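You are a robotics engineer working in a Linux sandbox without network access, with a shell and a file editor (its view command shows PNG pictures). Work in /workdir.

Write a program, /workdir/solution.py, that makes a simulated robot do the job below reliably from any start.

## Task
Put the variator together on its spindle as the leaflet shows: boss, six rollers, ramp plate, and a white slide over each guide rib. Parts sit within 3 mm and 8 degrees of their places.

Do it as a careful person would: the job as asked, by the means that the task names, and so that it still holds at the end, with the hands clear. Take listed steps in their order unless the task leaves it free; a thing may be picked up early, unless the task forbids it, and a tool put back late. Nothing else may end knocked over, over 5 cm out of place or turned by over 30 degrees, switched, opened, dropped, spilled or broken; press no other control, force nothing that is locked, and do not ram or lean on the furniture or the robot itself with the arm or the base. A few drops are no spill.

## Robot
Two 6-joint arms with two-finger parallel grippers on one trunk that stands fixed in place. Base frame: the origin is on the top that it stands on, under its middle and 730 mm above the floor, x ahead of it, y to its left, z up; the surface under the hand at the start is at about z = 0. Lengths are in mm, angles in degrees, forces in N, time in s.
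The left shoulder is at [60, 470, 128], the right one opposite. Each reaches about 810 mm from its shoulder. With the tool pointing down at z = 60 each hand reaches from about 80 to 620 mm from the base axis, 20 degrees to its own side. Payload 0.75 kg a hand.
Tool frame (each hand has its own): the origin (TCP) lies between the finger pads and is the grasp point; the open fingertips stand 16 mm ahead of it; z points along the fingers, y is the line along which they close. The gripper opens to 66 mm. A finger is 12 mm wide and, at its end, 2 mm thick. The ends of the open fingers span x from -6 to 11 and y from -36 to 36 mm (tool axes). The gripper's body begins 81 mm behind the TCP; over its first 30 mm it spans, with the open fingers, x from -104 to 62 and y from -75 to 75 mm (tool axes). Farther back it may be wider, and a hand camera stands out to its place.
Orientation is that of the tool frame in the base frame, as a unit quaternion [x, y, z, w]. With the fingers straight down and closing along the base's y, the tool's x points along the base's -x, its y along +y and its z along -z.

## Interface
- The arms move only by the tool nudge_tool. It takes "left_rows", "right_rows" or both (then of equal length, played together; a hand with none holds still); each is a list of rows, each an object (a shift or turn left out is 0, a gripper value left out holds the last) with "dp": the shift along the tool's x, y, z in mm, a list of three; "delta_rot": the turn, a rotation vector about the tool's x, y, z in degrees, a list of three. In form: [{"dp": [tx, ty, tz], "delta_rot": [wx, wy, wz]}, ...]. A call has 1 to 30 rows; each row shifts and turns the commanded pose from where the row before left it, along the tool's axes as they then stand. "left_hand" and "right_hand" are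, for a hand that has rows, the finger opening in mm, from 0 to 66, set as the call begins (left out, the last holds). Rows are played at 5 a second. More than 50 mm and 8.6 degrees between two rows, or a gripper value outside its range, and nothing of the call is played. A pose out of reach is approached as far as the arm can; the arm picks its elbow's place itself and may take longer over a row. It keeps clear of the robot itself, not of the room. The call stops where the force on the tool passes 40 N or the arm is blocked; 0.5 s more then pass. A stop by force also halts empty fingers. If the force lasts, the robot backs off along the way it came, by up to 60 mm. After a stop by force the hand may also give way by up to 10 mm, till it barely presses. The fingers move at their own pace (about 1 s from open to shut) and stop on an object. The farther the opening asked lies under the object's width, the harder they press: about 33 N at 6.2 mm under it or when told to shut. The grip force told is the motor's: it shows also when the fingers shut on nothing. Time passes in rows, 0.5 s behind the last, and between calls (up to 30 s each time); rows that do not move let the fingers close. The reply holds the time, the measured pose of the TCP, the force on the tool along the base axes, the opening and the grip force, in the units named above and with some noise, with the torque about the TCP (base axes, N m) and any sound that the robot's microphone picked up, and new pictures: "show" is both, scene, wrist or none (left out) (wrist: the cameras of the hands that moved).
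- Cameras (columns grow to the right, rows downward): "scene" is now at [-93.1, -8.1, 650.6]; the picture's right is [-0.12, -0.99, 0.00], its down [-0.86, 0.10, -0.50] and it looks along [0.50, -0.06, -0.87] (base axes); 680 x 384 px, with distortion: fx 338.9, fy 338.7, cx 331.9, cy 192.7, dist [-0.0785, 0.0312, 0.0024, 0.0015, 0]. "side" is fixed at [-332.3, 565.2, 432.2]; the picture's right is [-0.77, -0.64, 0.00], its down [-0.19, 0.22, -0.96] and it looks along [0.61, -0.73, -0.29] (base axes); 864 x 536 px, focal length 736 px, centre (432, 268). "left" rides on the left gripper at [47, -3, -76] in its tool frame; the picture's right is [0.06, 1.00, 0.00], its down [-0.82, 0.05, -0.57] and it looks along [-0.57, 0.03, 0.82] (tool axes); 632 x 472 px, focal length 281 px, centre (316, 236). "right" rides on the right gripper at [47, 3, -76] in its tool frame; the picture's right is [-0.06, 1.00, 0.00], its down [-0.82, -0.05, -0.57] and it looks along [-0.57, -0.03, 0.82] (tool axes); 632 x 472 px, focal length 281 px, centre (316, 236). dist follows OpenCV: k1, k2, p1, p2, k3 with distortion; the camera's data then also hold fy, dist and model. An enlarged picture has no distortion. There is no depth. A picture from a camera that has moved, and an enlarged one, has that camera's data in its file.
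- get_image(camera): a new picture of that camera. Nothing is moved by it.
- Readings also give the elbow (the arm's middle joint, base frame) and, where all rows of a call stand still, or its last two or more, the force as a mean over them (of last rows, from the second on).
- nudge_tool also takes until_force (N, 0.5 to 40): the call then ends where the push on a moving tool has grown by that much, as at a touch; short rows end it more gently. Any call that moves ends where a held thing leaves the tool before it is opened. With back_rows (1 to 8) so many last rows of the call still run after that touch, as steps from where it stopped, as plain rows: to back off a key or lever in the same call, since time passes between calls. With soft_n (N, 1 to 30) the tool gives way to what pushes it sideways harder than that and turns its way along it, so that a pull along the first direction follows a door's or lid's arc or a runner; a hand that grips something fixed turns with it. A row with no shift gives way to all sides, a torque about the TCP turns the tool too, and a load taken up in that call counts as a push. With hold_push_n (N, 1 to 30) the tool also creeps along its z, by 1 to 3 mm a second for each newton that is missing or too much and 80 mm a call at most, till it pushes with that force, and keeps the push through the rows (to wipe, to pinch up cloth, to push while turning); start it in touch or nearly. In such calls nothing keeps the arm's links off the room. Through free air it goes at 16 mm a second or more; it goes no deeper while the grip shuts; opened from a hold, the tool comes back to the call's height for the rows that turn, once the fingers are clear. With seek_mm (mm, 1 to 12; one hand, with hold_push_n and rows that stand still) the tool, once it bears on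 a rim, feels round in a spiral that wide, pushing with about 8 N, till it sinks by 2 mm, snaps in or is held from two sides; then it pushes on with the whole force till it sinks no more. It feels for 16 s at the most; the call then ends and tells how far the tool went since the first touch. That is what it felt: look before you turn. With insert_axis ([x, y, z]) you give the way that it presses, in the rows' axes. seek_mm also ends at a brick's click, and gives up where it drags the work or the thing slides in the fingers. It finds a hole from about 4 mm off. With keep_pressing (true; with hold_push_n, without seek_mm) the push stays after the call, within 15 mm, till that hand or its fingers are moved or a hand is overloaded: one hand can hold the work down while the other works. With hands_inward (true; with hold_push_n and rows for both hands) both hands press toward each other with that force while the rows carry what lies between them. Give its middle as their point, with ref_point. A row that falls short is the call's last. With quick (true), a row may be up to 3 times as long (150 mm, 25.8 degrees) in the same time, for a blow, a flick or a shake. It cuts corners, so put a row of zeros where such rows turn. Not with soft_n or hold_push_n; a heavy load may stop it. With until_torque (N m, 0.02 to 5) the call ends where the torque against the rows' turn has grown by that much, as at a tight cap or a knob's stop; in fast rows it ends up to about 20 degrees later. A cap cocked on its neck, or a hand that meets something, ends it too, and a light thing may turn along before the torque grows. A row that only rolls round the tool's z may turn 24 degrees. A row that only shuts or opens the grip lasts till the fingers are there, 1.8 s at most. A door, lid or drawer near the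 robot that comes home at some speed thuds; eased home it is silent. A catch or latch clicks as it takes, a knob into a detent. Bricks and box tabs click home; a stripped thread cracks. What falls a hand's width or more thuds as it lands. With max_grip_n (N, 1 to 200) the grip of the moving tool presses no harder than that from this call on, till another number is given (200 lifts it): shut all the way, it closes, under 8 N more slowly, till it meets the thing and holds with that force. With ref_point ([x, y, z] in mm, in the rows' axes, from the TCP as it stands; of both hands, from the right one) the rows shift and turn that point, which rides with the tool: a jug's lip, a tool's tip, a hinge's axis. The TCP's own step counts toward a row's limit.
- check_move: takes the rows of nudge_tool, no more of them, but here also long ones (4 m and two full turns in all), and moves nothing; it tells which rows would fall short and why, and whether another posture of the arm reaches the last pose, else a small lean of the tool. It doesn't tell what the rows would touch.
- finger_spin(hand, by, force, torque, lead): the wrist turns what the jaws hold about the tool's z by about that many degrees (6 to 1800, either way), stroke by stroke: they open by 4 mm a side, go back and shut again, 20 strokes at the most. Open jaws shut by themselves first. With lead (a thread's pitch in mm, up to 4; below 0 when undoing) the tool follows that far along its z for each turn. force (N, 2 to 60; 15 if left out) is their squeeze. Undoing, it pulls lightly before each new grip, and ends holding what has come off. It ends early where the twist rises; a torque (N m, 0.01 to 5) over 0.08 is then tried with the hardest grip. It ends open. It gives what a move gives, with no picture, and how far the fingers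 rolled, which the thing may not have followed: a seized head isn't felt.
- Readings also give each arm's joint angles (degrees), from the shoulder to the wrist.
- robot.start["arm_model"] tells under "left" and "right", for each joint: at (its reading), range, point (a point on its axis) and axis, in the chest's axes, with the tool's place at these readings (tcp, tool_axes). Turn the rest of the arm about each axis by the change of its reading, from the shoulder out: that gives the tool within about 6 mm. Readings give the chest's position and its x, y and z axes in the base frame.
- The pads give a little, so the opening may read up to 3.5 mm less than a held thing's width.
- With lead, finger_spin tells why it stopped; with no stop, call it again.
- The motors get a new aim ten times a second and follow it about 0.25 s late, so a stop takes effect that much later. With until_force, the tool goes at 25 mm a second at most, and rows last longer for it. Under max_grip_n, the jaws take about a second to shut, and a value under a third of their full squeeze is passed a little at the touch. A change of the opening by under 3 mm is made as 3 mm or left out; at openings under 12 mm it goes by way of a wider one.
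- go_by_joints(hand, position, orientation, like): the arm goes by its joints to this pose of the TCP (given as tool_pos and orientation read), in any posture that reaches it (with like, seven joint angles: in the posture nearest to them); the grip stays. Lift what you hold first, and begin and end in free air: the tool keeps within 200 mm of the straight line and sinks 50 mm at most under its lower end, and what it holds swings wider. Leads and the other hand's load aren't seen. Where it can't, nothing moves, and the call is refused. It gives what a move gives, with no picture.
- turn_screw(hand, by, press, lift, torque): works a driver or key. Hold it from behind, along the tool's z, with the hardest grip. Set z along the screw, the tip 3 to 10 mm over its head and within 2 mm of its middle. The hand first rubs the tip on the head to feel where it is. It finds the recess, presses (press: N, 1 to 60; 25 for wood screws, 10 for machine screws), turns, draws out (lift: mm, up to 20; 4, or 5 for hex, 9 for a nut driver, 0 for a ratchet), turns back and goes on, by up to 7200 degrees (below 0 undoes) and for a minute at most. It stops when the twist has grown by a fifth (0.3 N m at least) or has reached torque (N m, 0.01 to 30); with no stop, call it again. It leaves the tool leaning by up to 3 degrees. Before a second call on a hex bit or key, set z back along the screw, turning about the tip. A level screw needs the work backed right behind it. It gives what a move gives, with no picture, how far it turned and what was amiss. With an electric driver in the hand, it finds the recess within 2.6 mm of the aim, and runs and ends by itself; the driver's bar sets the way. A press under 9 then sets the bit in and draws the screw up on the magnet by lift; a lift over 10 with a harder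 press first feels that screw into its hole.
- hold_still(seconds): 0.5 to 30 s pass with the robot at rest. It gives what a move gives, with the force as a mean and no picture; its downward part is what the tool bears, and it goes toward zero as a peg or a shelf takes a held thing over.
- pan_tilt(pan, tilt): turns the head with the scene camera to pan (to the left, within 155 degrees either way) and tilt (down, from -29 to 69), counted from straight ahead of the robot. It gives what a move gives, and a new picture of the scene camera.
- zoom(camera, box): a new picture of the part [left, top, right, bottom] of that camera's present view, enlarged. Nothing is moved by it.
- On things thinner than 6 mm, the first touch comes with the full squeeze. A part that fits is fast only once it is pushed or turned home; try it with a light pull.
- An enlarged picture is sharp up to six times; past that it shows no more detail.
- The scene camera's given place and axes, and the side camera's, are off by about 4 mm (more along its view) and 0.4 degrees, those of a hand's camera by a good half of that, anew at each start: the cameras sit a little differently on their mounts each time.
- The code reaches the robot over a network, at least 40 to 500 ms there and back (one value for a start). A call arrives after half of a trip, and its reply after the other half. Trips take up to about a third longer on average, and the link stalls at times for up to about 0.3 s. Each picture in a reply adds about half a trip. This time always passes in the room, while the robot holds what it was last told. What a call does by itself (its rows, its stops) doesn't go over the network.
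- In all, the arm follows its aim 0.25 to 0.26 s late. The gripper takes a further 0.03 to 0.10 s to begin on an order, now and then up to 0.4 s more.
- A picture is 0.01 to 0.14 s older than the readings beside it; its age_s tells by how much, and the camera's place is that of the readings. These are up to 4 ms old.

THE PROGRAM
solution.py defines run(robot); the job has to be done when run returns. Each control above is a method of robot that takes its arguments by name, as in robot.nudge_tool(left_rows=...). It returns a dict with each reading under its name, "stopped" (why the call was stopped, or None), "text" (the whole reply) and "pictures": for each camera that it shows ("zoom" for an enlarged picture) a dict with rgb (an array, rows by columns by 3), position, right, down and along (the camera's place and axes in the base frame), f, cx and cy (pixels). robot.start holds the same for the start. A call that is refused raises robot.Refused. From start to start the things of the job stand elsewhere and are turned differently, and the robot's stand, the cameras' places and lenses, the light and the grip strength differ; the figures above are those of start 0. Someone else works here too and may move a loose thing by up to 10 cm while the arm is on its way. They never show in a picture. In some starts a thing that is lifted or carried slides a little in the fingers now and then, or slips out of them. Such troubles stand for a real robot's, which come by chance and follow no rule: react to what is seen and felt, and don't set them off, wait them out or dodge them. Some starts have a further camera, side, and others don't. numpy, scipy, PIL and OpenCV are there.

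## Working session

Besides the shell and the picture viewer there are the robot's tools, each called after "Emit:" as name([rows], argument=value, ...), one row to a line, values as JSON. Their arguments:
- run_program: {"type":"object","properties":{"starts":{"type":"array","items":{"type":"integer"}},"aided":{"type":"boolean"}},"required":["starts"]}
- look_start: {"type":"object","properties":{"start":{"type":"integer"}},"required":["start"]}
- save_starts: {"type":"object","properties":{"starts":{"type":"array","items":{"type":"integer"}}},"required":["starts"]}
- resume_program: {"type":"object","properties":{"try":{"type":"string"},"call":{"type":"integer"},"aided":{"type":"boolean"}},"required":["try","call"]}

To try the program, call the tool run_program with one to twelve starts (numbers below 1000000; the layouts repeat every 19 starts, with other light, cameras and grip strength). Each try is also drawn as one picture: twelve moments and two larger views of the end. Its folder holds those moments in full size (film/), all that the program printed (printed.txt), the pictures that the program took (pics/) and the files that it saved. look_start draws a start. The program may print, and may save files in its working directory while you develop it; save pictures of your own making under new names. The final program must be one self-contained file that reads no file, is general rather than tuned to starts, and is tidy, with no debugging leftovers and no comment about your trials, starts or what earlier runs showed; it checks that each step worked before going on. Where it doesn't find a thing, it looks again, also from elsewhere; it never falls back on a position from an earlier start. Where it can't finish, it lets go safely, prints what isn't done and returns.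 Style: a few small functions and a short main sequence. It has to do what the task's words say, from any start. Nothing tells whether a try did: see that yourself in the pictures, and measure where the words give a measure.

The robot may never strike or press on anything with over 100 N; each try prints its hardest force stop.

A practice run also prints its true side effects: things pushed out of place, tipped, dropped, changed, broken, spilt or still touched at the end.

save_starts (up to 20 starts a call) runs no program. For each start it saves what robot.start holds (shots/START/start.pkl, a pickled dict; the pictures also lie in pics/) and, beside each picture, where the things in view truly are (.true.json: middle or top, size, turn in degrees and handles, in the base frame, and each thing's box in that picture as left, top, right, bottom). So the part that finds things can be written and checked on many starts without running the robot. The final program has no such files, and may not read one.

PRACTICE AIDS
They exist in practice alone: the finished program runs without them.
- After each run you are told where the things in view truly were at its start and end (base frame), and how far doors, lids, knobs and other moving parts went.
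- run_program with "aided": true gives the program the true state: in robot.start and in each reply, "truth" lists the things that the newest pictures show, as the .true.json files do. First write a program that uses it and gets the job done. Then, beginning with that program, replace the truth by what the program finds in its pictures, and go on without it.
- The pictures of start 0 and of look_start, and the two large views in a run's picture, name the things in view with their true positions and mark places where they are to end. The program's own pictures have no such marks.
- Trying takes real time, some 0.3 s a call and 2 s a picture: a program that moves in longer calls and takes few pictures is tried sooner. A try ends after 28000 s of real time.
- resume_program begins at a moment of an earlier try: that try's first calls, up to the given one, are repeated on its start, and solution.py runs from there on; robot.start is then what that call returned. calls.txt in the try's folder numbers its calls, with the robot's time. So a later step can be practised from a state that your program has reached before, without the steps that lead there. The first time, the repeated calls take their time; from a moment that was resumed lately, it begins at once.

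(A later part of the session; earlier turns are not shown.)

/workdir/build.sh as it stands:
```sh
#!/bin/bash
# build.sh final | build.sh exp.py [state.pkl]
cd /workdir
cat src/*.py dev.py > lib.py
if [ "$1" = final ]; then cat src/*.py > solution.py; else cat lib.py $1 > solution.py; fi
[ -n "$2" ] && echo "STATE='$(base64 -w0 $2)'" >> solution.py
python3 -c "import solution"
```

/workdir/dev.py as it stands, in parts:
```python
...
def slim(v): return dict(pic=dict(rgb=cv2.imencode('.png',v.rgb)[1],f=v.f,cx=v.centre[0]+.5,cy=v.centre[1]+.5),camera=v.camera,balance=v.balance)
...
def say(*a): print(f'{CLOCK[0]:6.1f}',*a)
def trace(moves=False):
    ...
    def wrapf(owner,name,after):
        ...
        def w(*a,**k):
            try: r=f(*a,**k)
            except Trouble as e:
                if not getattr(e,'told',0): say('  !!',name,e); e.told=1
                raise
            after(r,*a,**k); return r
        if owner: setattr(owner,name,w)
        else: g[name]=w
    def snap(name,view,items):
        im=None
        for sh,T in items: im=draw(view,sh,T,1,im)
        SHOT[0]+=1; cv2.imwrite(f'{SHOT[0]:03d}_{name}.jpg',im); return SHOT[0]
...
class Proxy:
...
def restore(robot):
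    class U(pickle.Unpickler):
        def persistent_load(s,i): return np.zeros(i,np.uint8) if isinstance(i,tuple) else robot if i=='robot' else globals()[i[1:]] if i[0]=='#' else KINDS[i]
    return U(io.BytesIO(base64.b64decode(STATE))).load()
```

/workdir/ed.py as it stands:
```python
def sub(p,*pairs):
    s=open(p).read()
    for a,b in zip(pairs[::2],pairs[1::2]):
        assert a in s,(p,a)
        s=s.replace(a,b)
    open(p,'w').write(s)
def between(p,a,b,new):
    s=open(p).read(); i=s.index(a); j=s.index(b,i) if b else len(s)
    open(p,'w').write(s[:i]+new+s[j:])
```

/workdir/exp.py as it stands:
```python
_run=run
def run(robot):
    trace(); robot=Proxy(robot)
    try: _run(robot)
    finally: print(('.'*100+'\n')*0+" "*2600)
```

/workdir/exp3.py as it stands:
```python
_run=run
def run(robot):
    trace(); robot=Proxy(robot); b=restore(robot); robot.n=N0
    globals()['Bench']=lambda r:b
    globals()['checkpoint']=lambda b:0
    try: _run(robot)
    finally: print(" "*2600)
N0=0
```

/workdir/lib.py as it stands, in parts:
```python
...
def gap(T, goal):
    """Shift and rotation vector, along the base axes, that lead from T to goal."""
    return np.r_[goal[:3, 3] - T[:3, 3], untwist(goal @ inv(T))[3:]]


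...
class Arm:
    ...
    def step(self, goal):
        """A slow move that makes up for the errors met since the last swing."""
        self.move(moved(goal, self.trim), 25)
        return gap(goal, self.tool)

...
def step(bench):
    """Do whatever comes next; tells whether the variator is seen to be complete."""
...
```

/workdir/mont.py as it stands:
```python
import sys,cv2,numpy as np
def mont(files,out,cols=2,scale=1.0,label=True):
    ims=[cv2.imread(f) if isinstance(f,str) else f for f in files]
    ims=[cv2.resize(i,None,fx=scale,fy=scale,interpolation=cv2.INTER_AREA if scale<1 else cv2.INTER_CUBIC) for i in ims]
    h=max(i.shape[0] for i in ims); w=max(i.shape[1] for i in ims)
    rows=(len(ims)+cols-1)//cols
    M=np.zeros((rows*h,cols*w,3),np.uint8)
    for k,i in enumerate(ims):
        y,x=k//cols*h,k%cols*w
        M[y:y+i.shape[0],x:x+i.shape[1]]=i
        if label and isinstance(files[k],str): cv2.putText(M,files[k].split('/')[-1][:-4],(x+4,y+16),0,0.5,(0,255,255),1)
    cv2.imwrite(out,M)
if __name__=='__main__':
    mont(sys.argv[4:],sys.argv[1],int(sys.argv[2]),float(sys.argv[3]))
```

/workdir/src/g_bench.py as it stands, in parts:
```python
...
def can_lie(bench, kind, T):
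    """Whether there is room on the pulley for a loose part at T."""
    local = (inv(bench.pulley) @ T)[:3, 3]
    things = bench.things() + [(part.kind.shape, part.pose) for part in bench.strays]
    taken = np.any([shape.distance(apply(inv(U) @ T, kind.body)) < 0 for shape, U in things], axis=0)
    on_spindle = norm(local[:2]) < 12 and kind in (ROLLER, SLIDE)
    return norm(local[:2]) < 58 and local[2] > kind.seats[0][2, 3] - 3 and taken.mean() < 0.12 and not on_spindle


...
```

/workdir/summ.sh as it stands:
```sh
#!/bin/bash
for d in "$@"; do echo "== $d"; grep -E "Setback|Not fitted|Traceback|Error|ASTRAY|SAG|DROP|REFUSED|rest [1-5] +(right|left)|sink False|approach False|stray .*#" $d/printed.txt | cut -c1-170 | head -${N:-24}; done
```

Emit:
run_program(starts=[14])

```text
start 14: the program ran to its end; ended at 592 s after 402 calls; force stops 0; side effects: none; picture: runs/038_start14/film.png
truly, at the start (base frame, mm): variator boss middle [481.0, -5.0, 19.0], turned 138.0 degrees; ramp plate middle [442.0, -362.0, 7.0], turned -23.0 degrees; roller weight middle [149.0, -87.0, 9.0], turned -76.0 degrees; roller weight middle [446.0, -53.0, 9.0], turned 177.0 degrees; roller weight middle [183.0, 54.0, 9.0], turned -78.0 degrees; roller weight middle [350.0, 10.0, 7.0], turned 158.0 degrees; roller weight middle [381.0, -259.0, 9.0], turned 164.0 degrees; roller weight middle [106.0, -135.0, 9.0], turned -108.0 degrees; plate slide middle [194.0, -115.0, 8.0], turned -79.0 degrees; plate slide middle [473.0, -128.0, 8.0], turned 54.0 degrees; plate slide middle [390.0, -199.0, 8.0], turned 3.0 degrees; new float middle [272.0, 135.0, 11.0], turned -90.0 degrees; leaflet middle [629.0, -253.0, 133.0], turned -91.0 degrees; roller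 holder middle [292.0, -245.0, 5.0], turned -90.0 degrees; cracked float middle [427.0, 230.0, 11.0], turned -90.0 degrees; jet baffle middle [267.0, 360.0, 5.0], turned -90.0 degrees
truly, at the end (base frame, mm): variator boss middle [337.0, -70.0, 39.0], turned -178.0 degrees; ramp plate middle [337.0, -70.0, 65.0], turned -91.0 degrees; roller weight middle [362.0, -70.0, 43.0], turned 179.0 degrees; roller weight middle [324.0, -91.0, 43.0], turned 59.0 degrees; roller weight middle [350.0, -92.0, 43.0], turned 119.0 degrees; roller weight middle [311.0, -70.0, 43.0], turned -179.0 degrees; roller weight middle [350.0, -48.0, 43.0], turned -120.0 degrees; roller weight middle [324.0, -49.0, 43.0], turned -59.0 degrees; plate slide middle [372.0, -50.0, 62.0], turned 30.0 degrees; plate slide middle [301.0, -49.0, 62.0], turned 150.0 degrees; plate slide middle [337.0, -112.0, 62.0], turned -90.0 degrees; float bowl middle [282.0, 430.0, 22.0], turned -90.0 degrees; bowl nut middle [327.0, 365.0, 7.0], turned -90.0 degrees; jet baffle middle [267.0, 360.0, 5.0], turned -90.0 degrees; scrap tray middle [412.0, 370.0, 12.0], turned -90.0 degrees; roller holder middle [292.0, -245.0, 5.0], turned -90.0 degrees
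```

```bash
cd /workdir; ./summ.sh $(ls -d runs/* | tail -1)
```

```text
== runs/038_start14
 265.9 PLAN roller [336.  11.   7.] rest 1  left yaw 60 lean -35 w 18 cost 5.2 -> seat None [140. -25.   9.] lean 55 cost 7.2
```

```bash
cd /workdir; sed -i 's/taken.mean() < 0.12/taken.mean() < 0.08/' src/g_bench.py; ./build.sh exp.py
```

```text
(no output)
```

Emit:
run_program(starts=[10,15,16,17,18,3])

```text
start 10: the program ran to its end; ended at 750 s after 448 calls; force stops 0; side effects: none; picture: runs/039_start10/film.png
truly, at the start (base frame, mm): variator boss middle [180.0, -128.0, 19.0], turned -97.0 degrees; ramp plate middle [441.0, -357.0, 7.0], turned 107.0 degrees; roller weight middle [322.0, 31.0, 9.0], turned -162.0 degrees; roller weight middle [482.0, -162.0, 9.0], turned -14.0 degrees; roller weight middle [480.0, 15.0, 9.0], turned 100.0 degrees; roller weight middle [240.0, 8.0, 9.0], turned -124.0 degrees; roller weight middle [181.0, 51.0, 9.0], turned 45.0 degrees; roller weight middle [487.0, -71.0, 9.0], turned -17.0 degrees; plate slide middle [205.0, -89.0, 8.0], turned -119.0 degrees; plate slide middle [439.0, -37.0, 8.0], turned -3.0 degrees; plate slide middle [407.0, -26.0, 8.0], turned 90.0 degrees; new float middle [272.0, 135.0, 11.0], turned -90.0 degrees; roller holder middle [292.0, -245.0, 5.0], turned -90.0 degrees; cracked float middle [427.0, 230.0, 11.0], turned -90.0 degrees; leaflet middle [621.0, -190.0, 133.0], turned -90.0 degrees; jet baffle middle [267.0, 360.0, 5.0], turned -90.0 degrees
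truly, at the end (base frame, mm): variator boss middle [337.0, -70.0, 39.0], turned 117.0 degrees; ramp plate middle [337.0, -70.0, 65.0], turned 30.0 degrees; roller weight middle [350.0, -93.0, 43.0], turned -60.0 degrees; roller weight middle [325.0, -92.0, 43.0], turned 60.0 degrees; roller weight middle [312.0, -70.0, 43.0], turned 0.0 degrees; roller weight middle [362.0, -70.0, 43.0], turned 178.0 degrees; roller weight middle [324.0, -48.0, 43.0], turned -59.0 degrees; roller weight middle [350.0, -47.0, 43.0], turned 60.0 degrees; plate slide middle [337.0, -112.0, 62.0], turned -90.0 degrees; plate slide middle [372.0, -49.0, 62.0], turned 30.0 degrees; plate slide middle [301.0, -49.0, 62.0], turned 150.0 degrees; float bowl middle [282.0, 430.0, 22.0], turned -90.0 degrees; jet baffle middle [267.0, 360.0, 5.0], turned -90.0 degrees; bowl nut middle [327.0, 365.0, 7.0], turned -90.0 degrees; scrap tray middle [412.0, 370.0, 12.0], turned -90.0 degrees; roller holder middle [292.0, -245.0, 5.0], turned -90.0 degrees

start 15: the program ran to its end; ended at 590 s after 407 calls; force stops 0; side effects: none; picture: runs/039_start15/film.png
truly, at the start (base frame, mm): variator boss middle [270.0, -1.0, 19.0], turned -39.0 degrees; ramp plate middle [430.0, -195.0, 7.0], turned 124.0 degrees; roller weight middle [240.0, -115.0, 9.0], turned -32.0 degrees; roller weight middle [371.0, -393.0, 9.0], turned 96.0 degrees; roller weight middle [121.0, -231.0, 9.0], turned 99.0 degrees; roller weight middle [158.0, -37.0, 9.0], turned -118.0 degrees; roller weight middle [414.0, 49.0, 9.0], turned 92.0 degrees; roller weight middle [461.0, 88.0, 9.0], turned 63.0 degrees; plate slide middle [453.0, 125.0, 8.0], turned -58.0 degrees; plate slide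 middle [494.0, -38.0, 8.0], turned 15.0 degrees; plate slide middle [215.0, -44.0, 8.0], turned -128.0 degrees; new float middle [272.0, 135.0, 11.0], turned -90.0 degrees; cracked float middle [427.0, 230.0, 11.0], turned -90.0 degrees; roller holder middle [292.0, -245.0, 5.0], turned -90.0 degrees; bowl nut middle [327.0, 365.0, 7.0], turned -90.0 degrees; jet baffle middle [267.0, 360.0, 5.0], turned -90.0 degrees
truly, at the end (base frame, mm): variator boss middle [337.0, -70.0, 39.0], turned -162.0 degrees; ramp plate middle [338.0, -70.0, 65.0], turned -90.0 degrees; roller weight middle [363.0, -70.0, 43.0], turned 178.0 degrees; roller weight middle [312.0, -70.0, 43.0], turned -1.0 degrees; roller weight middle [350.0, -48.0, 43.0], turned 60.0 degrees; roller weight middle [325.0, -47.0, 43.0], turned -60.0 degrees; roller weight middle [349.0, -92.0, 43.0], turned 119.0 degrees; roller weight middle [325.0, -92.0, 43.0], turned 60.0 degrees; plate slide middle [302.0, -50.0, 62.0], turned 150.0 degrees; plate slide middle [373.0, -49.0, 62.0], turned 30.0 degrees; plate slide middle [337.0, -112.0, 62.0], turned -90.0 degrees; float bowl middle [282.0, 430.0, 22.0], turned -90.0 degrees; jet baffle middle [267.0, 360.0, 5.0], turned -90.0 degrees; bowl nut middle [327.0, 365.0, 7.0], turned -90.0 degrees; scrap tray middle [412.0, 370.0, 12.0], turned -90.0 degrees; roller holder middle [292.0, -245.0, 5.0], turned -90.0 degrees

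start 16: the program ran to its end; ended at 713 s after 475 calls; force stops 0; side effects: none; picture: runs/039_start16/film.png
truly, at the start (base frame, mm): variator boss middle [133.0, -99.0, 19.0], turned -156.0 degrees; ramp plate middle [413.0, -234.0, 7.0], turned -91.0 degrees; roller weight middle [425.0, -32.0, 9.0], turned -14.0 degrees; roller weight middle [472.0, -66.0, 9.0], turned 92.0 degrees; roller weight middle [255.0, -120.0, 9.0], turned -156.0 degrees; roller weight middle [247.0, -350.0, 9.0], turned 154.0 degrees; roller weight middle [420.0, -349.0, 9.0], turned -55.0 degrees; roller weight middle [208.0, -157.0, 9.0], turned 75.0 degrees; plate slide middle [361.0, 70.0, 8.0], turned 67.0 degrees; plate slide middle [434.0, 7.0, 8.0], turned -139.0 degrees; plate slide middle [206.0, -21.0, 8.0], turned 28.0 degrees; roller holder middle [292.0, -245.0, 5.0], turned -90.0 degrees; new float middle [272.0, 135.0, 11.0], turned -90.0 degrees; cracked float middle [427.0, 230.0, 11.0], turned -90.0 degrees; leaflet middle [612.0, -218.0, 133.0], turned -86.0 degrees; leaflet middle [621.0, 260.0, 133.0], turned -90.0 degrees
truly, at the end (base frame, mm): variator boss middle [337.0, -70.0, 39.0], turned -50.0 degrees; ramp plate middle [337.0, -70.0, 65.0], turned -90.0 degrees; roller weight middle [325.0, -92.0, 43.0], turned -120.0 degrees; roller weight middle [312.0, -70.0, 43.0], turned 1.0 degrees; roller weight middle [363.0, -70.0, 43.0], turned -180.0 degrees; roller weight middle [349.0, -48.0, 43.0], turned -118.0 degrees; roller weight middle [350.0, -93.0, 43.0], turned -62.0 degrees; roller weight middle [324.0, -48.0, 43.0], turned 118.0 degrees; plate slide middle [337.0, -112.0, 62.0], turned -90.0 degrees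; plate slide middle [301.0, -49.0, 62.0], turned 149.0 degrees; plate slide middle [372.0, -50.0, 62.0], turned 30.0 degrees; float bowl middle [282.0, 430.0, 22.0], turned -90.0 degrees; jet baffle middle [267.0, 360.0, 5.0], turned -90.0 degrees; bowl nut middle [327.0, 365.0, 7.0], turned -90.0 degrees; scrap tray middle [412.0, 370.0, 12.0], turned -90.0 degrees; roller holder middle [292.0, -245.0, 5.0], turned -90.0 degrees

start 17: the program ran to its end; ended at 1278 s after 721 calls; force stops 0; side effects: none; picture: runs/039_start17/film.png
truly, at the start (base frame, mm): variator boss middle [235.0, -176.0, 19.0], turned -171.0 degrees; ramp plate middle [426.0, -279.0, 7.0], turned -162.0 degrees; roller weight middle [486.0, -35.0, 9.0], turned -95.0 degrees; roller weight middle [304.0, 3.0, 9.0], turned -129.0 degrees; roller weight middle [387.0, -58.0, 9.0], turned 135.0 degrees; roller weight middle [424.0, 19.0, 9.0], turned 83.0 degrees; roller weight middle [170.0, -147.0, 9.0], turned 51.0 degrees; roller weight middle [160.0, -367.0, 9.0], turned 168.0 degrees; plate slide middle [172.0, -213.0, 8.0], turned 132.0 degrees; plate slide middle [272.0, -41.0, 8.0], turned -72.0 degrees; plate slide middle [321.0, 72.0, 8.0], turned 119.0 degrees; new float middle [272.0, 85.0, 11.0], turned -90.0 degrees; roller holder middle [292.0, -295.0, 5.0], turned -90.0 degrees; cracked float middle [427.0, 180.0, 11.0], turned -90.0 degrees; leaflet middle [621.0, -240.0, 133.0], turned -90.0 degrees; jet baffle middle [267.0, 310.0, 5.0], turned -90.0 degrees
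truly, at the end (base frame, mm): variator boss middle [337.0, -120.0, 39.0], turned -170.0 degrees; ramp plate middle [337.0, -119.0, 65.0], turned -90.0 degrees; roller weight middle [324.0, -142.0, 43.0], turned -120.0 degrees; roller weight middle [312.0, -120.0, 43.0], turned -1.0 degrees; roller weight middle [325.0, -98.0, 43.0], turned 120.0 degrees; roller weight middle [363.0, -120.0, 43.0], turned 0.0 degrees; roller weight middle [351.0, -142.0, 43.0], turned 120.0 degrees; roller weight middle [350.0, -97.0, 43.0], turned -121.0 degrees; plate slide middle [337.0, -161.0, 62.0], turned -90.0 degrees; plate slide middle [373.0, -99.0, 62.0], turned 30.0 degrees; plate slide middle [301.0, -99.0, 62.0], turned 150.0 degrees; float bowl middle [282.0, 380.0, 22.0], turned -90.0 degrees; jet baffle middle [267.0, 310.0, 5.0], turned -90.0 degrees; bowl nut middle [327.0, 315.0, 7.0], turned -90.0 degrees; roller holder middle [292.0, -295.0, 5.0], turned -90.0 degrees; rocker carrier middle [395.0, 482.0, 21.0], turned -90.0 degrees

start 18: the program ran to its end; ended at 701 s after 496 calls; force stops 0; side effects: none; picture: runs/039_start18/film.png
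truly, at the start (base frame, mm): variator boss middle [457.0, 25.0, 19.0], turned 141.0 degrees; ramp plate middle [443.0, -335.0, 7.0], turned -171.0 degrees; roller weight middle [323.0, 58.0, 9.0], turned 136.0 degrees; roller weight middle [219.0, 28.0, 9.0], turned -65.0 degrees; roller weight middle [212.0, -99.0, 9.0], turned 27.0 degrees; roller weight middle [483.0, -118.0, 9.0], turned 169.0 degrees; roller weight middle [407.0, -189.0, 9.0], turned 39.0 degrees; roller weight middle [178.0, -219.0, 9.0], turned -179.0 degrees; plate slide middle [154.0, -125.0, 8.0], turned 86.0 degrees; plate slide middle [280.0, 10.0, 8.0], turned 27.0 degrees; plate slide middle [394.0, 95.0, 8.0], turned 66.0 degrees; roller holder middle [292.0, -245.0, 5.0], turned -90.0 degrees; new float middle [272.0, 135.0, 11.0], turned -90.0 degrees; leaflet middle [619.0, -198.0, 133.0], turned -92.0 degrees; cracked float middle [427.0, 230.0, 11.0], turned -90.0 degrees; jet baffle middle [267.0, 360.0, 5.0], turned -90.0 degrees
truly, at the end (base frame, mm): variator boss middle [337.0, -70.0, 39.0], turned -37.0 degrees; ramp plate middle [337.0, -70.0, 65.0], turned 30.0 degrees; roller weight middle [324.0, -92.0, 43.0], turned -120.0 degrees; roller weight middle [324.0, -48.0, 43.0], turned 120.0 degrees; roller weight middle [362.0, -70.0, 43.0], turned 1.0 degrees; roller weight middle [312.0, -70.0, 43.0], turned 180.0 degrees; roller weight middle [349.0, -92.0, 43.0], turned -60.0 degrees; roller weight middle [349.0, -48.0, 43.0], turned -120.0 degrees; plate slide middle [373.0, -49.0, 62.0], turned 30.0 degrees; plate slide middle [280.0, 10.0, 8.0], turned 27.0 degrees; plate slide middle [394.0, 95.0, 8.0], turned 66.0 degrees; float bowl middle [282.0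, 430.0, 22.0], turned -90.0 degrees; jet baffle middle [267.0, 360.0, 5.0], turned -90.0 degrees; bowl nut middle [327.0, 365.0, 7.0], turned -90.0 degrees; roller holder middle [292.0, -245.0, 5.0], turned -90.0 degrees; scrap tray middle [412.0, 370.0, 12.0], turned -90.0 degrees

start 3: the program ran to its end; ended at 1011 s after 675 calls; force stops 0; side effects: none; picture: runs/039_start3/film.png
truly, at the start (base frame, mm): variator boss middle [115.0, -166.0, 19.0], turned 86.0 degrees; ramp plate middle [404.0, -287.0, 7.0], turned -84.0 degrees; roller weight middle [460.0, -125.0, 9.0], turned 24.0 degrees; roller weight middle [421.0, -111.0, 9.0], turned -12.0 degrees; roller weight middle [319.0, 43.0, 9.0], turned -28.0 degrees; roller weight middle [254.0, -18.0, 9.0], turned 1.0 degrees; roller weight middle [188.0, -164.0, 9.0], turned 73.0 degrees; roller weight middle [425.0, -30.0, 9.0], turned -103.0 degrees; plate slide middle [371.0, -180.0, 8.0], turned -67.0 degrees; plate slide middle [478.0, -193.0, 8.0], turned -162.0 degrees; plate slide middle [376.0, 61.0, 8.0], turned 25.0 degrees; new float middle [272.0, 135.0, 11.0], turned -90.0 degrees; roller holder middle [292.0, -245.0, 5.0], turned -90.0 degrees; cracked float middle [427.0, 230.0, 11.0], turned -90.0 degrees; leaflet middle [621.0, 260.0, 133.0], turned -90.0 degrees; bowl nut middle [327.0, 365.0, 7.0], turned -90.0 degrees
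truly, at the end (base frame, mm): variator boss middle [337.0, -70.0, 39.0], turned 45.0 degrees; ramp plate middle [337.0, -70.0, 65.0], turned 30.0 degrees; roller weight middle [350.0, -93.0, 43.0], turned 122.0 degrees; roller weight middle [311.0, -70.0, 43.0], turned 0.0 degrees; roller weight middle [350.0, -48.0, 43.0], turned 59.0 degrees; roller weight middle [362.0, -70.0, 43.0], turned 179.0 degrees; roller weight middle [324.0, -48.0, 43.0], turned 120.0 degrees; roller weight middle [325.0, -92.0, 43.0], turned 59.0 degrees; plate slide middle [337.0, -112.0, 62.0], turned -90.0 degrees; plate slide middle [300.0, -49.0, 62.0], turned 150.0 degrees; plate slide middle [373.0, -49.0, 62.0], turned 30.0 degrees; float bowl middle [282.0, 430.0, 22.0], turned -90.0 degrees; jet baffle middle [267.0, 360.0, 5.0], turned -90.0 degrees; bowl nut middle [327.0, 365.0, 7.0], turned -90.0 degrees; scrap tray middle [412.0, 370.0, 12.0], turned -90.0 degrees; roller holder middle [292.0, -245.0, 5.0], turned -90.0 degrees
```

```bash
cd /workdir; N=14 ./summ.sh runs/039*
```

```text
== runs/039_start10
Setback: the roller is not where it was
== runs/039_start15
== runs/039_start16
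 513.5    sink False [-2.09  0.86  4.11] [-5.7 -7.  11.2]
 598.1    sink False [1.31 2.12 3.45] [ 0.   0.4 13.8]
 613.5    sink False [-0.26  1.7   2.98] [-0.7 -0.6 14.3]
== runs/039_start17
Setback: the roller is not where it was
Setback: the left hand camera does not find the pulley
Setback: the left hand camera does not find the pulley
Setback: the left hand camera does not find the pulley
Setback: the left hand camera does not find the pulley
Setback: the left hand camera does not find the pulley
Setback: the left hand camera does not find the pulley
Setback: the left hand camera does not find the pulley
Setback: the left hand camera does not find the pulley
Setback: the left hand camera does not find the pulley
Setback: the left hand camera does not find the pulley
Setback: the left hand camera does not find the pulley
Setback: the left hand camera does not find the pulley
Setback: the left hand camera does not find the pulley
== runs/039_start18
Setback: the slide is not where it was
Setback: the slide is not where it was
Setback: the slide is not where it was
Setback: the slide is not where it was
Setback: the slide is not where it was
Setback: the slide is not where it was
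Setback: the slide is not where it was
Setback: the slide is not where it was
Setback: the slide is not where it was
Setback: the slide is not where it was
Setback: the slide is not where it was
Setback: the slide is not where it was
Setback: the slide is not where it was
Setback: the slide is not where it was
== runs/039_start3
Setback: no boss is seen that can be taken
Setback: the right arm was stopped (stopped (right hand): the held thing left the tool; the commanded pose is now the measured one)
Setback: no boss is seen that can be taken
Setback: the right arm was stopped (stopped in row 5 (right hand): the held thing left the tool; the commanded pose is now the measured one)
 804.0    sink False [-2.11  1.22  3.26] [ 1.8  3.1 10.4]
 857.4    sink False [ 0.76 -2.27  3.15] [-1.9 -4.1 15. ]
 867.8    sink False [1.22 0.17 2.81] [-0.1  1.5  9.3]
 877.5    sink False [2.16 0.65 2.27] [2.1 2.6 2.7]
 899.5    sink False [ 1.62 -0.1   4.51] [1.5 2.2 6.8]
Setback: the slide does not go in
 914.8    sink False [0.32 1.17 3.61] [0.5 1.1 7.9]
 931.1   stray slide [295. -53.  67.] 0.31 [302.2 -52.9  68.5] [ 0.54  0.84 -0.02] # [76, 77]
 931.1   stray slide [311. -32.  61.] 0.19 [319.9 -26.4  58.3] [-0.29  0.87  0.4 ] # [78, 79]
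 931.1   stray slide [307. -44.  73.] 0.25 [307.9 -52.5  81.8] [-0.87  0.49  0.01] # [80, 81]
```

```bash
cd /workdir; d=runs/039_start18; awk '/PLAN slide/{n++} n>=1 && n<=4' $d/printed.txt | cut -c1-150 | head -24; grep -c . $d/printed.txt;  grep "PLAN slide" $d/printed.txt | tail -3 | cut -c1-120; echo; d=runs/039_start17; grep -m12 -A0 -E "CAL|sight_pulley" $d/printed.txt | tail -7| cut -c1-170; grep -m1 -B8 "left hand camera does" $d/printed.txt | cut -c1-150; grep "CAL left" $d/printed.txt; echo; head -40 runs/039_start3/printed.txt | grep -v "sight_pulley" | cut -c1-150
```

```text
 486.2 PLAN slide [ 153. -132.    8.] rest 0  right yaw 85 lean 0 w 16 cost 1.9 -> seat 0 [373. -57.  61.] lean 0 cost 5.3
 492.0   !! sight_part the slide is not where it was
Setback: the slide is not where it was
 496.1   recognise slide 0.74 [ 153. -132.    8.] rest 0
 496.1 PLAN slide [ 153. -132.    8.] rest 0  right yaw 85 lean 0 w 16 cost 1.9 -> seat 0 [373. -57.  61.] lean 0 cost 5.3
 501.9   sight_part # 43 0.65 gap [ 0.85 -0.05 -1.52 -0.26  0.4   0.42]
 506.9    approach True [-0.14 -0.21 -0.63]
 513.6   notch 0.11
 515.2   sight_held # 44 0.56 gap [ 0.41  0.23  0.03 -0.61  0.96 -0.27] [   2.95    0.02   18.61    0.43 -178.86   -0.08]
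 515.2   pulley_error # 45 0.71 gap [ 0.09 -0.    0.01  0.   -0.   -0.02]
 536.0    approach True [-0.04 -0.27 -2.46]
 537.8    sink True [-1.05 -0.1  -0.52] [-0.8 -0.7  6.6]
 544.5   recognise slide 0.71 [279.   3.   8.] rest 0
 544.5 PLAN slide [279.   3.   8.] rest 0  right yaw 26 lean 0 w 16 cost 1.6 -> seat 2 [ 337. -119.   61.] lean 0 cost 5.6
 550.5   !! sight_part the slide is not where it was
Setback: the slide is not where it was
 554.8   recognise slide 0.71 [279.   3.   8.] rest 0
 554.8 PLAN slide [279.   3.   8.] rest 0  right yaw 26 lean 0 w 16 cost 1.6 -> seat 2 [ 337. -119.   61.] lean 0 cost 5.6
 560.9   !! sight_part the slide is not where it was
Setback: the slide is not where it was
 565.1   recognise slide 0.72 [279.   3.   8.] rest 0
188
 669.4 PLAN slide [279.   3.   8.] rest 0  right yaw 26 lean 0 w 16 cost 1.6 -> seat 2 [ 337. -119.   61.] lean 0 cost 5
 680.1 PLAN slide [279.   3.   8.] rest 0  right yaw 26 lean 0 w 16 cost 1.6 -> seat 2 [ 337. -119.   61.] lean 0 cost 5
 690.7 PLAN slide [279.   3.   8.] rest 0  right yaw 26 lean 0 w 16 cost 1.6 -> seat 2 [ 337. -119.   61.] lean 0 cost 5

 621.4   sight_pulley # 44 0.30 gap [-3.24  9.34 -6.97 -1.15  2.67  3.2 ]
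 627.2   sight_pulley # 45 0.28 gap [-2.32 -1.41 -3.58  8.98  5.18  6.9 ]
 632.8   sight_pulley # 46 0.28 gap [-7.79  2.11 -1.45  7.61  3.69  4.22]
 640.0   sight_pulley # 47 0.34 gap [-0.58  5.67 -5.11  6.44  6.95  3.73]
 645.6   sight_pulley # 48 0.26 gap [ -3.14   9.1  -17.32  11.11   7.12   3.68]
--
 658.0   sight_pulley # 49 0.30 gap [-0.32  6.67 -1.08 -0.87  0.88  4.77]
 605.4    sink True [-1.61  2.02  0.62] [-1.1  0.5  4.4]
 613.5   recognise slide 0.71 [322.  69.   8.] rest 0
 613.5 PLAN slide [322.  69.   8.] rest 0  left yaw -61 lean 0 w 16 cost 1.0 -> seat None [170. -25.   8.] lean 0 cost 1.1
 621.4   sight_pulley # 44 0.30 gap [-3.24  9.34 -6.97 -1.15  2.67  3.2 ]
 627.2   sight_pulley # 45 0.28 gap [-2.32 -1.41 -3.58  8.98  5.18  6.9 ]
 632.8   sight_pulley # 46 0.28 gap [-7.79  2.11 -1.45  7.61  3.69  4.22]
 640.0   sight_pulley # 47 0.34 gap [-0.58  5.67 -5.11  6.44  6.95  3.73]
 645.6   sight_pulley # 48 0.26 gap [ -3.14   9.1  -17.32  11.11   7.12   3.68]
 645.6   !! calibrate the left hand camera does not find the pulley
1159.1 CAL left 7 [-0.01 -1.92 -0.15  0.23  0.1   0.3  -0.32 -0.25  0.21  1.44 -1.25 -0.28  1.49 -0.41  5.85  0.03  0.03  0.  ] pulley [ 338.82 -121.95   49.5 ]

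  39.3 CAL right 5 [ 3.62 -6.24 -0.51 -0.1   0.62  0.47  0.12 -0.54 -0.01 -1.06  2.37  1.39  2.38  2.71 -1.62  0.12  0.1   0.06] pulley [336.37 -75.39
  41.8   recognise boss 0.05 [326. -79.  19.] rest 0
  41.8   recognise boss 0.56 [ 115. -173.   19.] rest 0
  41.8 PLAN boss [ 115. -173.   19.] rest 0  right yaw 90 lean -10 w 24 cost 2.5 -> seat None [155.  35.  19.] lean -10 cost 1.7
  47.9   sight_part # 8 0.67 gap [ 0.47  0.78 -4.15  0.11 -0.01 -8.  ]
  53.2    approach True [0.07 0.19 0.44]
  67.1    approach True [ 0.53  0.78 -0.23]
  68.4    sink True [-1.2   0.08  0.25] [0.2 0.9 2.4]
  76.1   recognise boss 0.18 [ 349. -176.   19.] rest 0
  76.1   recognise boss 0.56 [153.  35.  19.] rest 0
  76.1 PLAN boss [153.  35.  19.] rest 0  right yaw -45 lean 0 w 24 cost 1.0 -> seat 0 [336. -75.  39.] lean 0 cost 6.6
  81.8   sight_part # 9 0.57 gap [-0.34  1.61  4.17  0.22 -0.01  8.55]
  87.0    approach True [-0.43 -0.94 -0.01]
  96.3   sight_held # 10 0.52 gap [-0.22 -0.13  0.77  1.05 -0.43  0.  ] [  4.01   0.13  27.23  68.47 165.29   0.45]
  96.3   pulley_error # 11 0.78 gap [-0.43  0.25 -0.04  0.    0.01 -0.  ]
 118.9    approach True [-0.51 -0.7  -1.32]
 126.2    sink True [ 0.32 -0.8  -0.  ] [0.2 0.  6.5]
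 135.1   pulley_error # 12 0.77 gap [-0.33  0.28 -0.01 -0.    0.01  0.06]
 140.1   pulley_error # 13 0.76 gap [ 0.03  0.34 -0.01  0.    0.    0.07]
 140.1   seated boss False 0.61 0.61 [ 0.2 -1.3  2.1 -4.1 -0.6 -0. ]
 142.4   recognise boss 0.20 [ 484. -209.   12.] rest 1
 142.4   recognise boss 0.19 [378.  45.  12.] rest 1
 142.4   recognise boss 0.20 [254. 355.  12.] rest 1
 147.5   recognise boss 0.16 [ 32. -27.  19.] rest 0
 147.5   recognise boss 0.20 [ 360. -185.   12.] rest 1
 152.2   recognise boss 0.20 [ 493. -184.   12.] rest 1
 152.2   recognise boss 0.10 [369.  65.  12.] rest 1
 155.1   recognise boss 0.37 [304. -48.  12.] rest 1
 155.1   recognise boss 0.17 [ 381. -195.   12.] rest 1
 155.1   recognise boss 0.20 [ 497. -206.   12.] rest 1
 155.1   recognise boss 0.19 [383.  46.  12.] rest 1
 155.1   recognise boss 0.29 [366. -40.  12.] rest 1
 155.1   recognise boss 0.23 [407. -89.  12.] rest 1
```

```bash
cd /workdir; d=runs/039_start18; n=$(awk '$2>549 && $2<552 && /zoom/ {print $1}' $d/calls.txt | head -1); n2=$(awk '$2>491 && $2<493 && /zoom/ {print $1}' $d/calls.txt | head -1); echo $n $n2; python3 mont.py v/a.png 2 1 $d/pics/$(printf %03d $n)_zoom.png $d/pics/$(printf %03d $n2)_zoom.png $d/043_*.jpg runs/039_start17/044_*.jpg
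```

```text
382 342[ WARN:0@0.011] global loadsave.cpp:275 findDecoder imread_('runs/039_start18/pics/382_zoom.png'): can't open/read file: check file path/integrity
[ WARN:0@0.011] global loadsave.cpp:275 findDecoder imread_('runs/039_start18/pics/342_zoom.png'): can't open/read file: check file path/integrity
Traceback (most recent call last):
  File "/workdir/mont.py", line 14, in <module>
    mont(sys.argv[4:],sys.argv[1],int(sys.argv[2]),float(sys.argv[3]))
    ~~~~^^^^^^^^^^^^^^^^^^^^^^^^^^^^^^^^^^^^^^^^^^^^^^^^^^^^^^^^^^^^^^
  File "/workdir/mont.py", line 4, in mont
    ims=[cv2.resize(i,None,fx=scale,fy=scale,interpolation=cv2.INTER_AREA if scale<1 else cv2.INTER_CUBIC) for i in ims]
         ~~~~~~~~~~^^^^^^^^^^^^^^^^^^^^^^^^^^^^^^^^^^^^^^^^^^^^^^^^^^^^^^^^^^^^^^^^^^^^^^^^^^^^^^^^^^^^^^^
cv2.error: OpenCV(4.12.0) /io/opencv/modules/imgproc/src/resize.cpp:4208: error: (-215:Assertion failed) !ssize.empty() in function 'resize'
```

View /workdir/v/a.png

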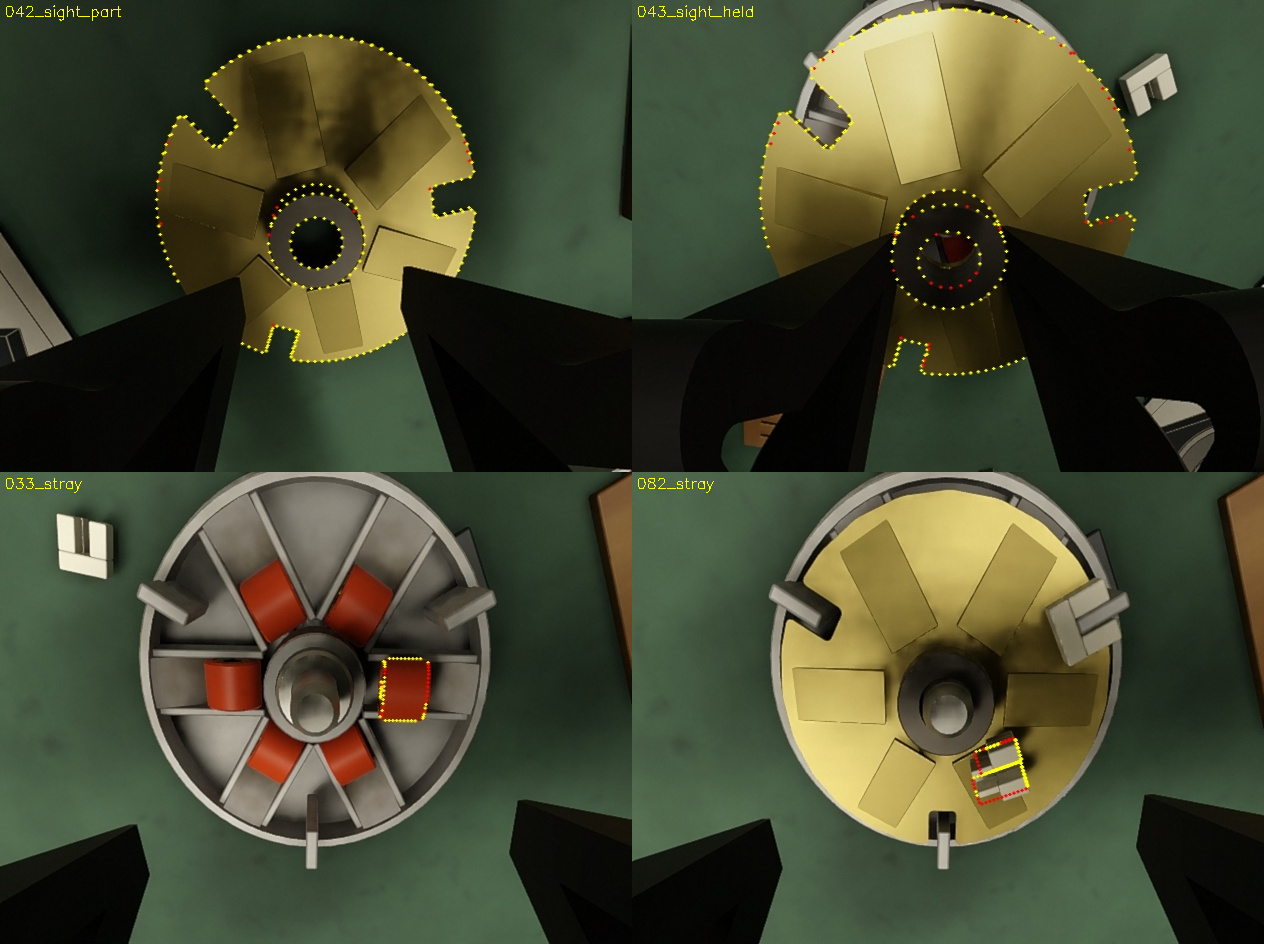

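```bash
cd /workdir; d=runs/039_start18; ls $d/pics | grep png | tail -3; ls $d/state* | sort -V | tail -2; cat > e1.py <<'E'
from ed import *
sub('dev.py',"""                if not getattr(e,'told',0): say('  !!',name,e); e.told=1
""","""                if not getattr(e,'told',0):
                    say('  !!',name,e); e.told=1
                    if name.startswith('sight'):
                        view,shape,fit,guess=LAST; n=snap(name+'_bad',view,[(shape,fit.pose)]); say('  bad #',n,f'{fit.score:.2f}',gap(guess,fit.pose))
                        pickle.dump((slim(view),guess,fit.pose,[(s_,T) for s_,T in view.blockers]),open(f'bad_{n}.pkl','wb'))
""")
E
python3 e1.py; sed -i 's/^N0=0/N0=0/' exp3.py; cat > exp2.py <<'E'
def run(robot):
    trace(); robot=Proxy(robot); b=restore(robot)
    try: step(b)
    except Trouble as t: print(t)
E
./build.sh exp2.py $(ls $d/state* | sort -V | tail -1)
```

```text
538_zoom.png
539_zoom.png
543_zoom.png
runs/039_start18/state_329.pkl
runs/039_start18/state_375.pkl
```

Emit:
resume_program(try="039_start18", call=375)

```text
start 18: the program crashed; ended at 551 s after 7 calls; force stops 0; side effects: none; picture: runs/040_start18/film.png
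truly, at the start (base frame, mm): variator boss middle [457.0, 25.0, 19.0], turned 141.0 degrees; ramp plate middle [443.0, -335.0, 7.0], turned -171.0 degrees; roller weight middle [323.0, 58.0, 9.0], turned 136.0 degrees; roller weight middle [219.0, 28.0, 9.0], turned -65.0 degrees; roller weight middle [212.0, -99.0, 9.0], turned 27.0 degrees; roller weight middle [483.0, -118.0, 9.0], turned 169.0 degrees; roller weight middle [407.0, -189.0, 9.0], turned 39.0 degrees; roller weight middle [178.0, -219.0, 9.0], turned -179.0 degrees; plate slide middle [154.0, -125.0, 8.0], turned 86.0 degrees; plate slide middle [280.0, 10.0, 8.0], turned 27.0 degrees; plate slide middle [394.0, 95.0, 8.0], turned 66.0 degrees; roller holder middle [292.0, -245.0, 5.0], turned -90.0 degrees; new float middle [272.0, 135.0, 11.0], turned -90.0 degrees; leaflet middle [619.0, -198.0, 133.0], turned -92.0 degrees; cracked float middle [427.0, 230.0, 11.0], turned -90.0 degrees; jet baffle middle [267.0, 360.0, 5.0], turned -90.0 degrees
truly, at the end (base frame, mm): variator boss middle [337.0, -70.0, 39.0], turned -37.0 degrees; ramp plate middle [337.0, -70.0, 65.0], turned 30.0 degrees; roller weight middle [324.0, -92.0, 43.0], turned -120.0 degrees; roller weight middle [324.0, -48.0, 43.0], turned 120.0 degrees; roller weight middle [362.0, -70.0, 43.0], turned 1.0 degrees; roller weight middle [312.0, -70.0, 43.0], turned 180.0 degrees; roller weight middle [349.0, -92.0, 43.0], turned -60.0 degrees; roller weight middle [349.0, -48.0, 43.0], turned -120.0 degrees; plate slide middle [373.0, -49.0, 62.0], turned 30.0 degrees; plate slide middle [280.0, 10.0, 8.0], turned 27.0 degrees; plate slide middle [394.0, 95.0, 8.0], turned 66.0 degrees; new float middle [272.0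, 135.0, 11.0], turned -90.0 degrees; float bowl middle [282.0, 430.0, 22.0], turned -90.0 degrees; roller holder middle [292.0, -245.0, 5.0], turned -90.0 degrees; cracked float middle [427.0, 230.0, 11.0], turned -90.0 degrees; jet baffle middle [267.0, 360.0, 5.0], turned -90.0 degrees
 544.5   recognise slide 0.72 [279.   3.   8.] rest 0
 544.5 PLAN slide [279.   3.   8.] rest 0  right yaw 26 lean 0 w 16 cost 1.6 -> seat 2 [ 337. -119.   61.] lean 0 cost 5.6
 550.8   !! sight_part the slide is not where it was
 550.8   bad # 1 0.64 [ 0.48 -0.09 -0.35  0.22  0.22  0.83]
Traceback (most recent call last):
  File "solution.py", line 1439, in w
    try: r=f(*a,**k)
           ~^^^^^^^^
  File "solution.py", line 1186, in sight_part
    raise Trouble(f'the {kind.name} is not where it was')
<run_path>.Trouble: the slide is not where it was

During handling of the above exception, another exception occurred:

Traceback (most recent call last):
  File "solution.py", line 1505, in run
    try: step(b)
         ~~~~^^^
  File "solution.py", line 1379, in step
    advance(bench)
    ~~~~~~~^^^^^^^
  File "solution.py", line 1439, in w
    try: r=f(*a,**k)
           ~^^^^^^^^
  File "solution.py", line 1347, in advance
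    pick(bench, part, grip)
    ~~~~^^^^^^^^^^^^^^^^^^^
  File "solution.py", line 1219, in pick
    part, T = line_up(bench, part, grip)
              ~~~~~~~^^^^^^^^^^^^^^^^^^^
  File "solution.py", line 1199, in line_up
    part, before = sight_part(bench, arm, part), part.pose
                   ~~~~~~~~~~^^^^^^^^^^^^^^^^^^
  File "solution.py", line 1445, in w
    pickle.dump((slim(view),guess,fit.pose,[(s_,T) for s_,T in view.blockers]),open(f'bad_{n}.pkl','wb'))
    ~~~~~~~~~~~^^^^^^^^^^^^^^^^^^^^^^^^^^^^^^^^^^^^^^^^^^^^^^^^^^^^^^^^^^^^^^^^^^^^^^^^^^^^^^^^^^^^^^^^^^
_pickle.PicklingError: Can't pickle <class '<run_path>.Shape'>: import of module '<run_path>' failed
```

```bash
cd /workdir; d=$(ls -d runs/* | tail -1); cut -c1-150 $d/printed.txt; python3 mont.py v/a.png 2 1 $d/*bad.jpg runs/039_start17/044_*.jpg
```

```text
 544.5   recognise slide 0.72 [279.   3.   8.] rest 0
 544.5 PLAN slide [279.   3.   8.] rest 0  right yaw 26 lean 0 w 16 cost 1.6 -> seat 2 [ 337. -119.   61.] lean 0 cost 5.6
 550.8   !! sight_part the slide is not where it was
 550.8   bad # 1 0.64 [ 0.48 -0.09 -0.35  0.22  0.22  0.83]
Traceback (most recent call last):
  File "solution.py", line 1439, in w
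    try: r=f(*a,**k)
           ~^^^^^^^^
  File "solution.py", line 1186, in sight_part
    raise Trouble(f'the {kind.name} is not where it was')
<run_path>.Trouble: the slide is not where it was

During handling of the above exception, another exception occurred:

Traceback (most recent call last):
  File "solution.py", line 1505, in run
    try: step(b)
         ~~~~^^^
  File "solution.py", line 1379, in step
    advance(bench)
    ~~~~~~~^^^^^^^
  File "solution.py", line 1439, in w
    try: r=f(*a,**k)
           ~^^^^^^^^
  File "solution.py", line 1347, in advance
    pick(bench, part, grip)
    ~~~~^^^^^^^^^^^^^^^^^^^
  File "solution.py", line 1219, in pick
    part, T = line_up(bench, part, grip)
              ~~~~~~~^^^^^^^^^^^^^^^^^^^
  File "solution.py", line 1199, in line_up
    part, before = sight_part(bench, arm, part), part.pose
                   ~~~~~~~~~~^^^^^^^^^^^^^^^^^^
  File "solution.py", line 1445, in w
    pickle.dump((slim(view),guess,fit.pose,[(s_,T) for s_,T in view.blockers]),open(f'bad_{n}.pkl','wb'))
    ~~~~~~~~~~~^^^^^^^^^^^^^^^^^^^^^^^^^^^^^^^^^^^^^^^^^^^^^^^^^^^^^^^^^^^^^^^^^^^^^^^^^^^^^^^^^^^^^^^^^^
_pickle.PicklingError: Can't pickle <class '<run_path>.Shape'>: import of module '<run_path>' failed
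```

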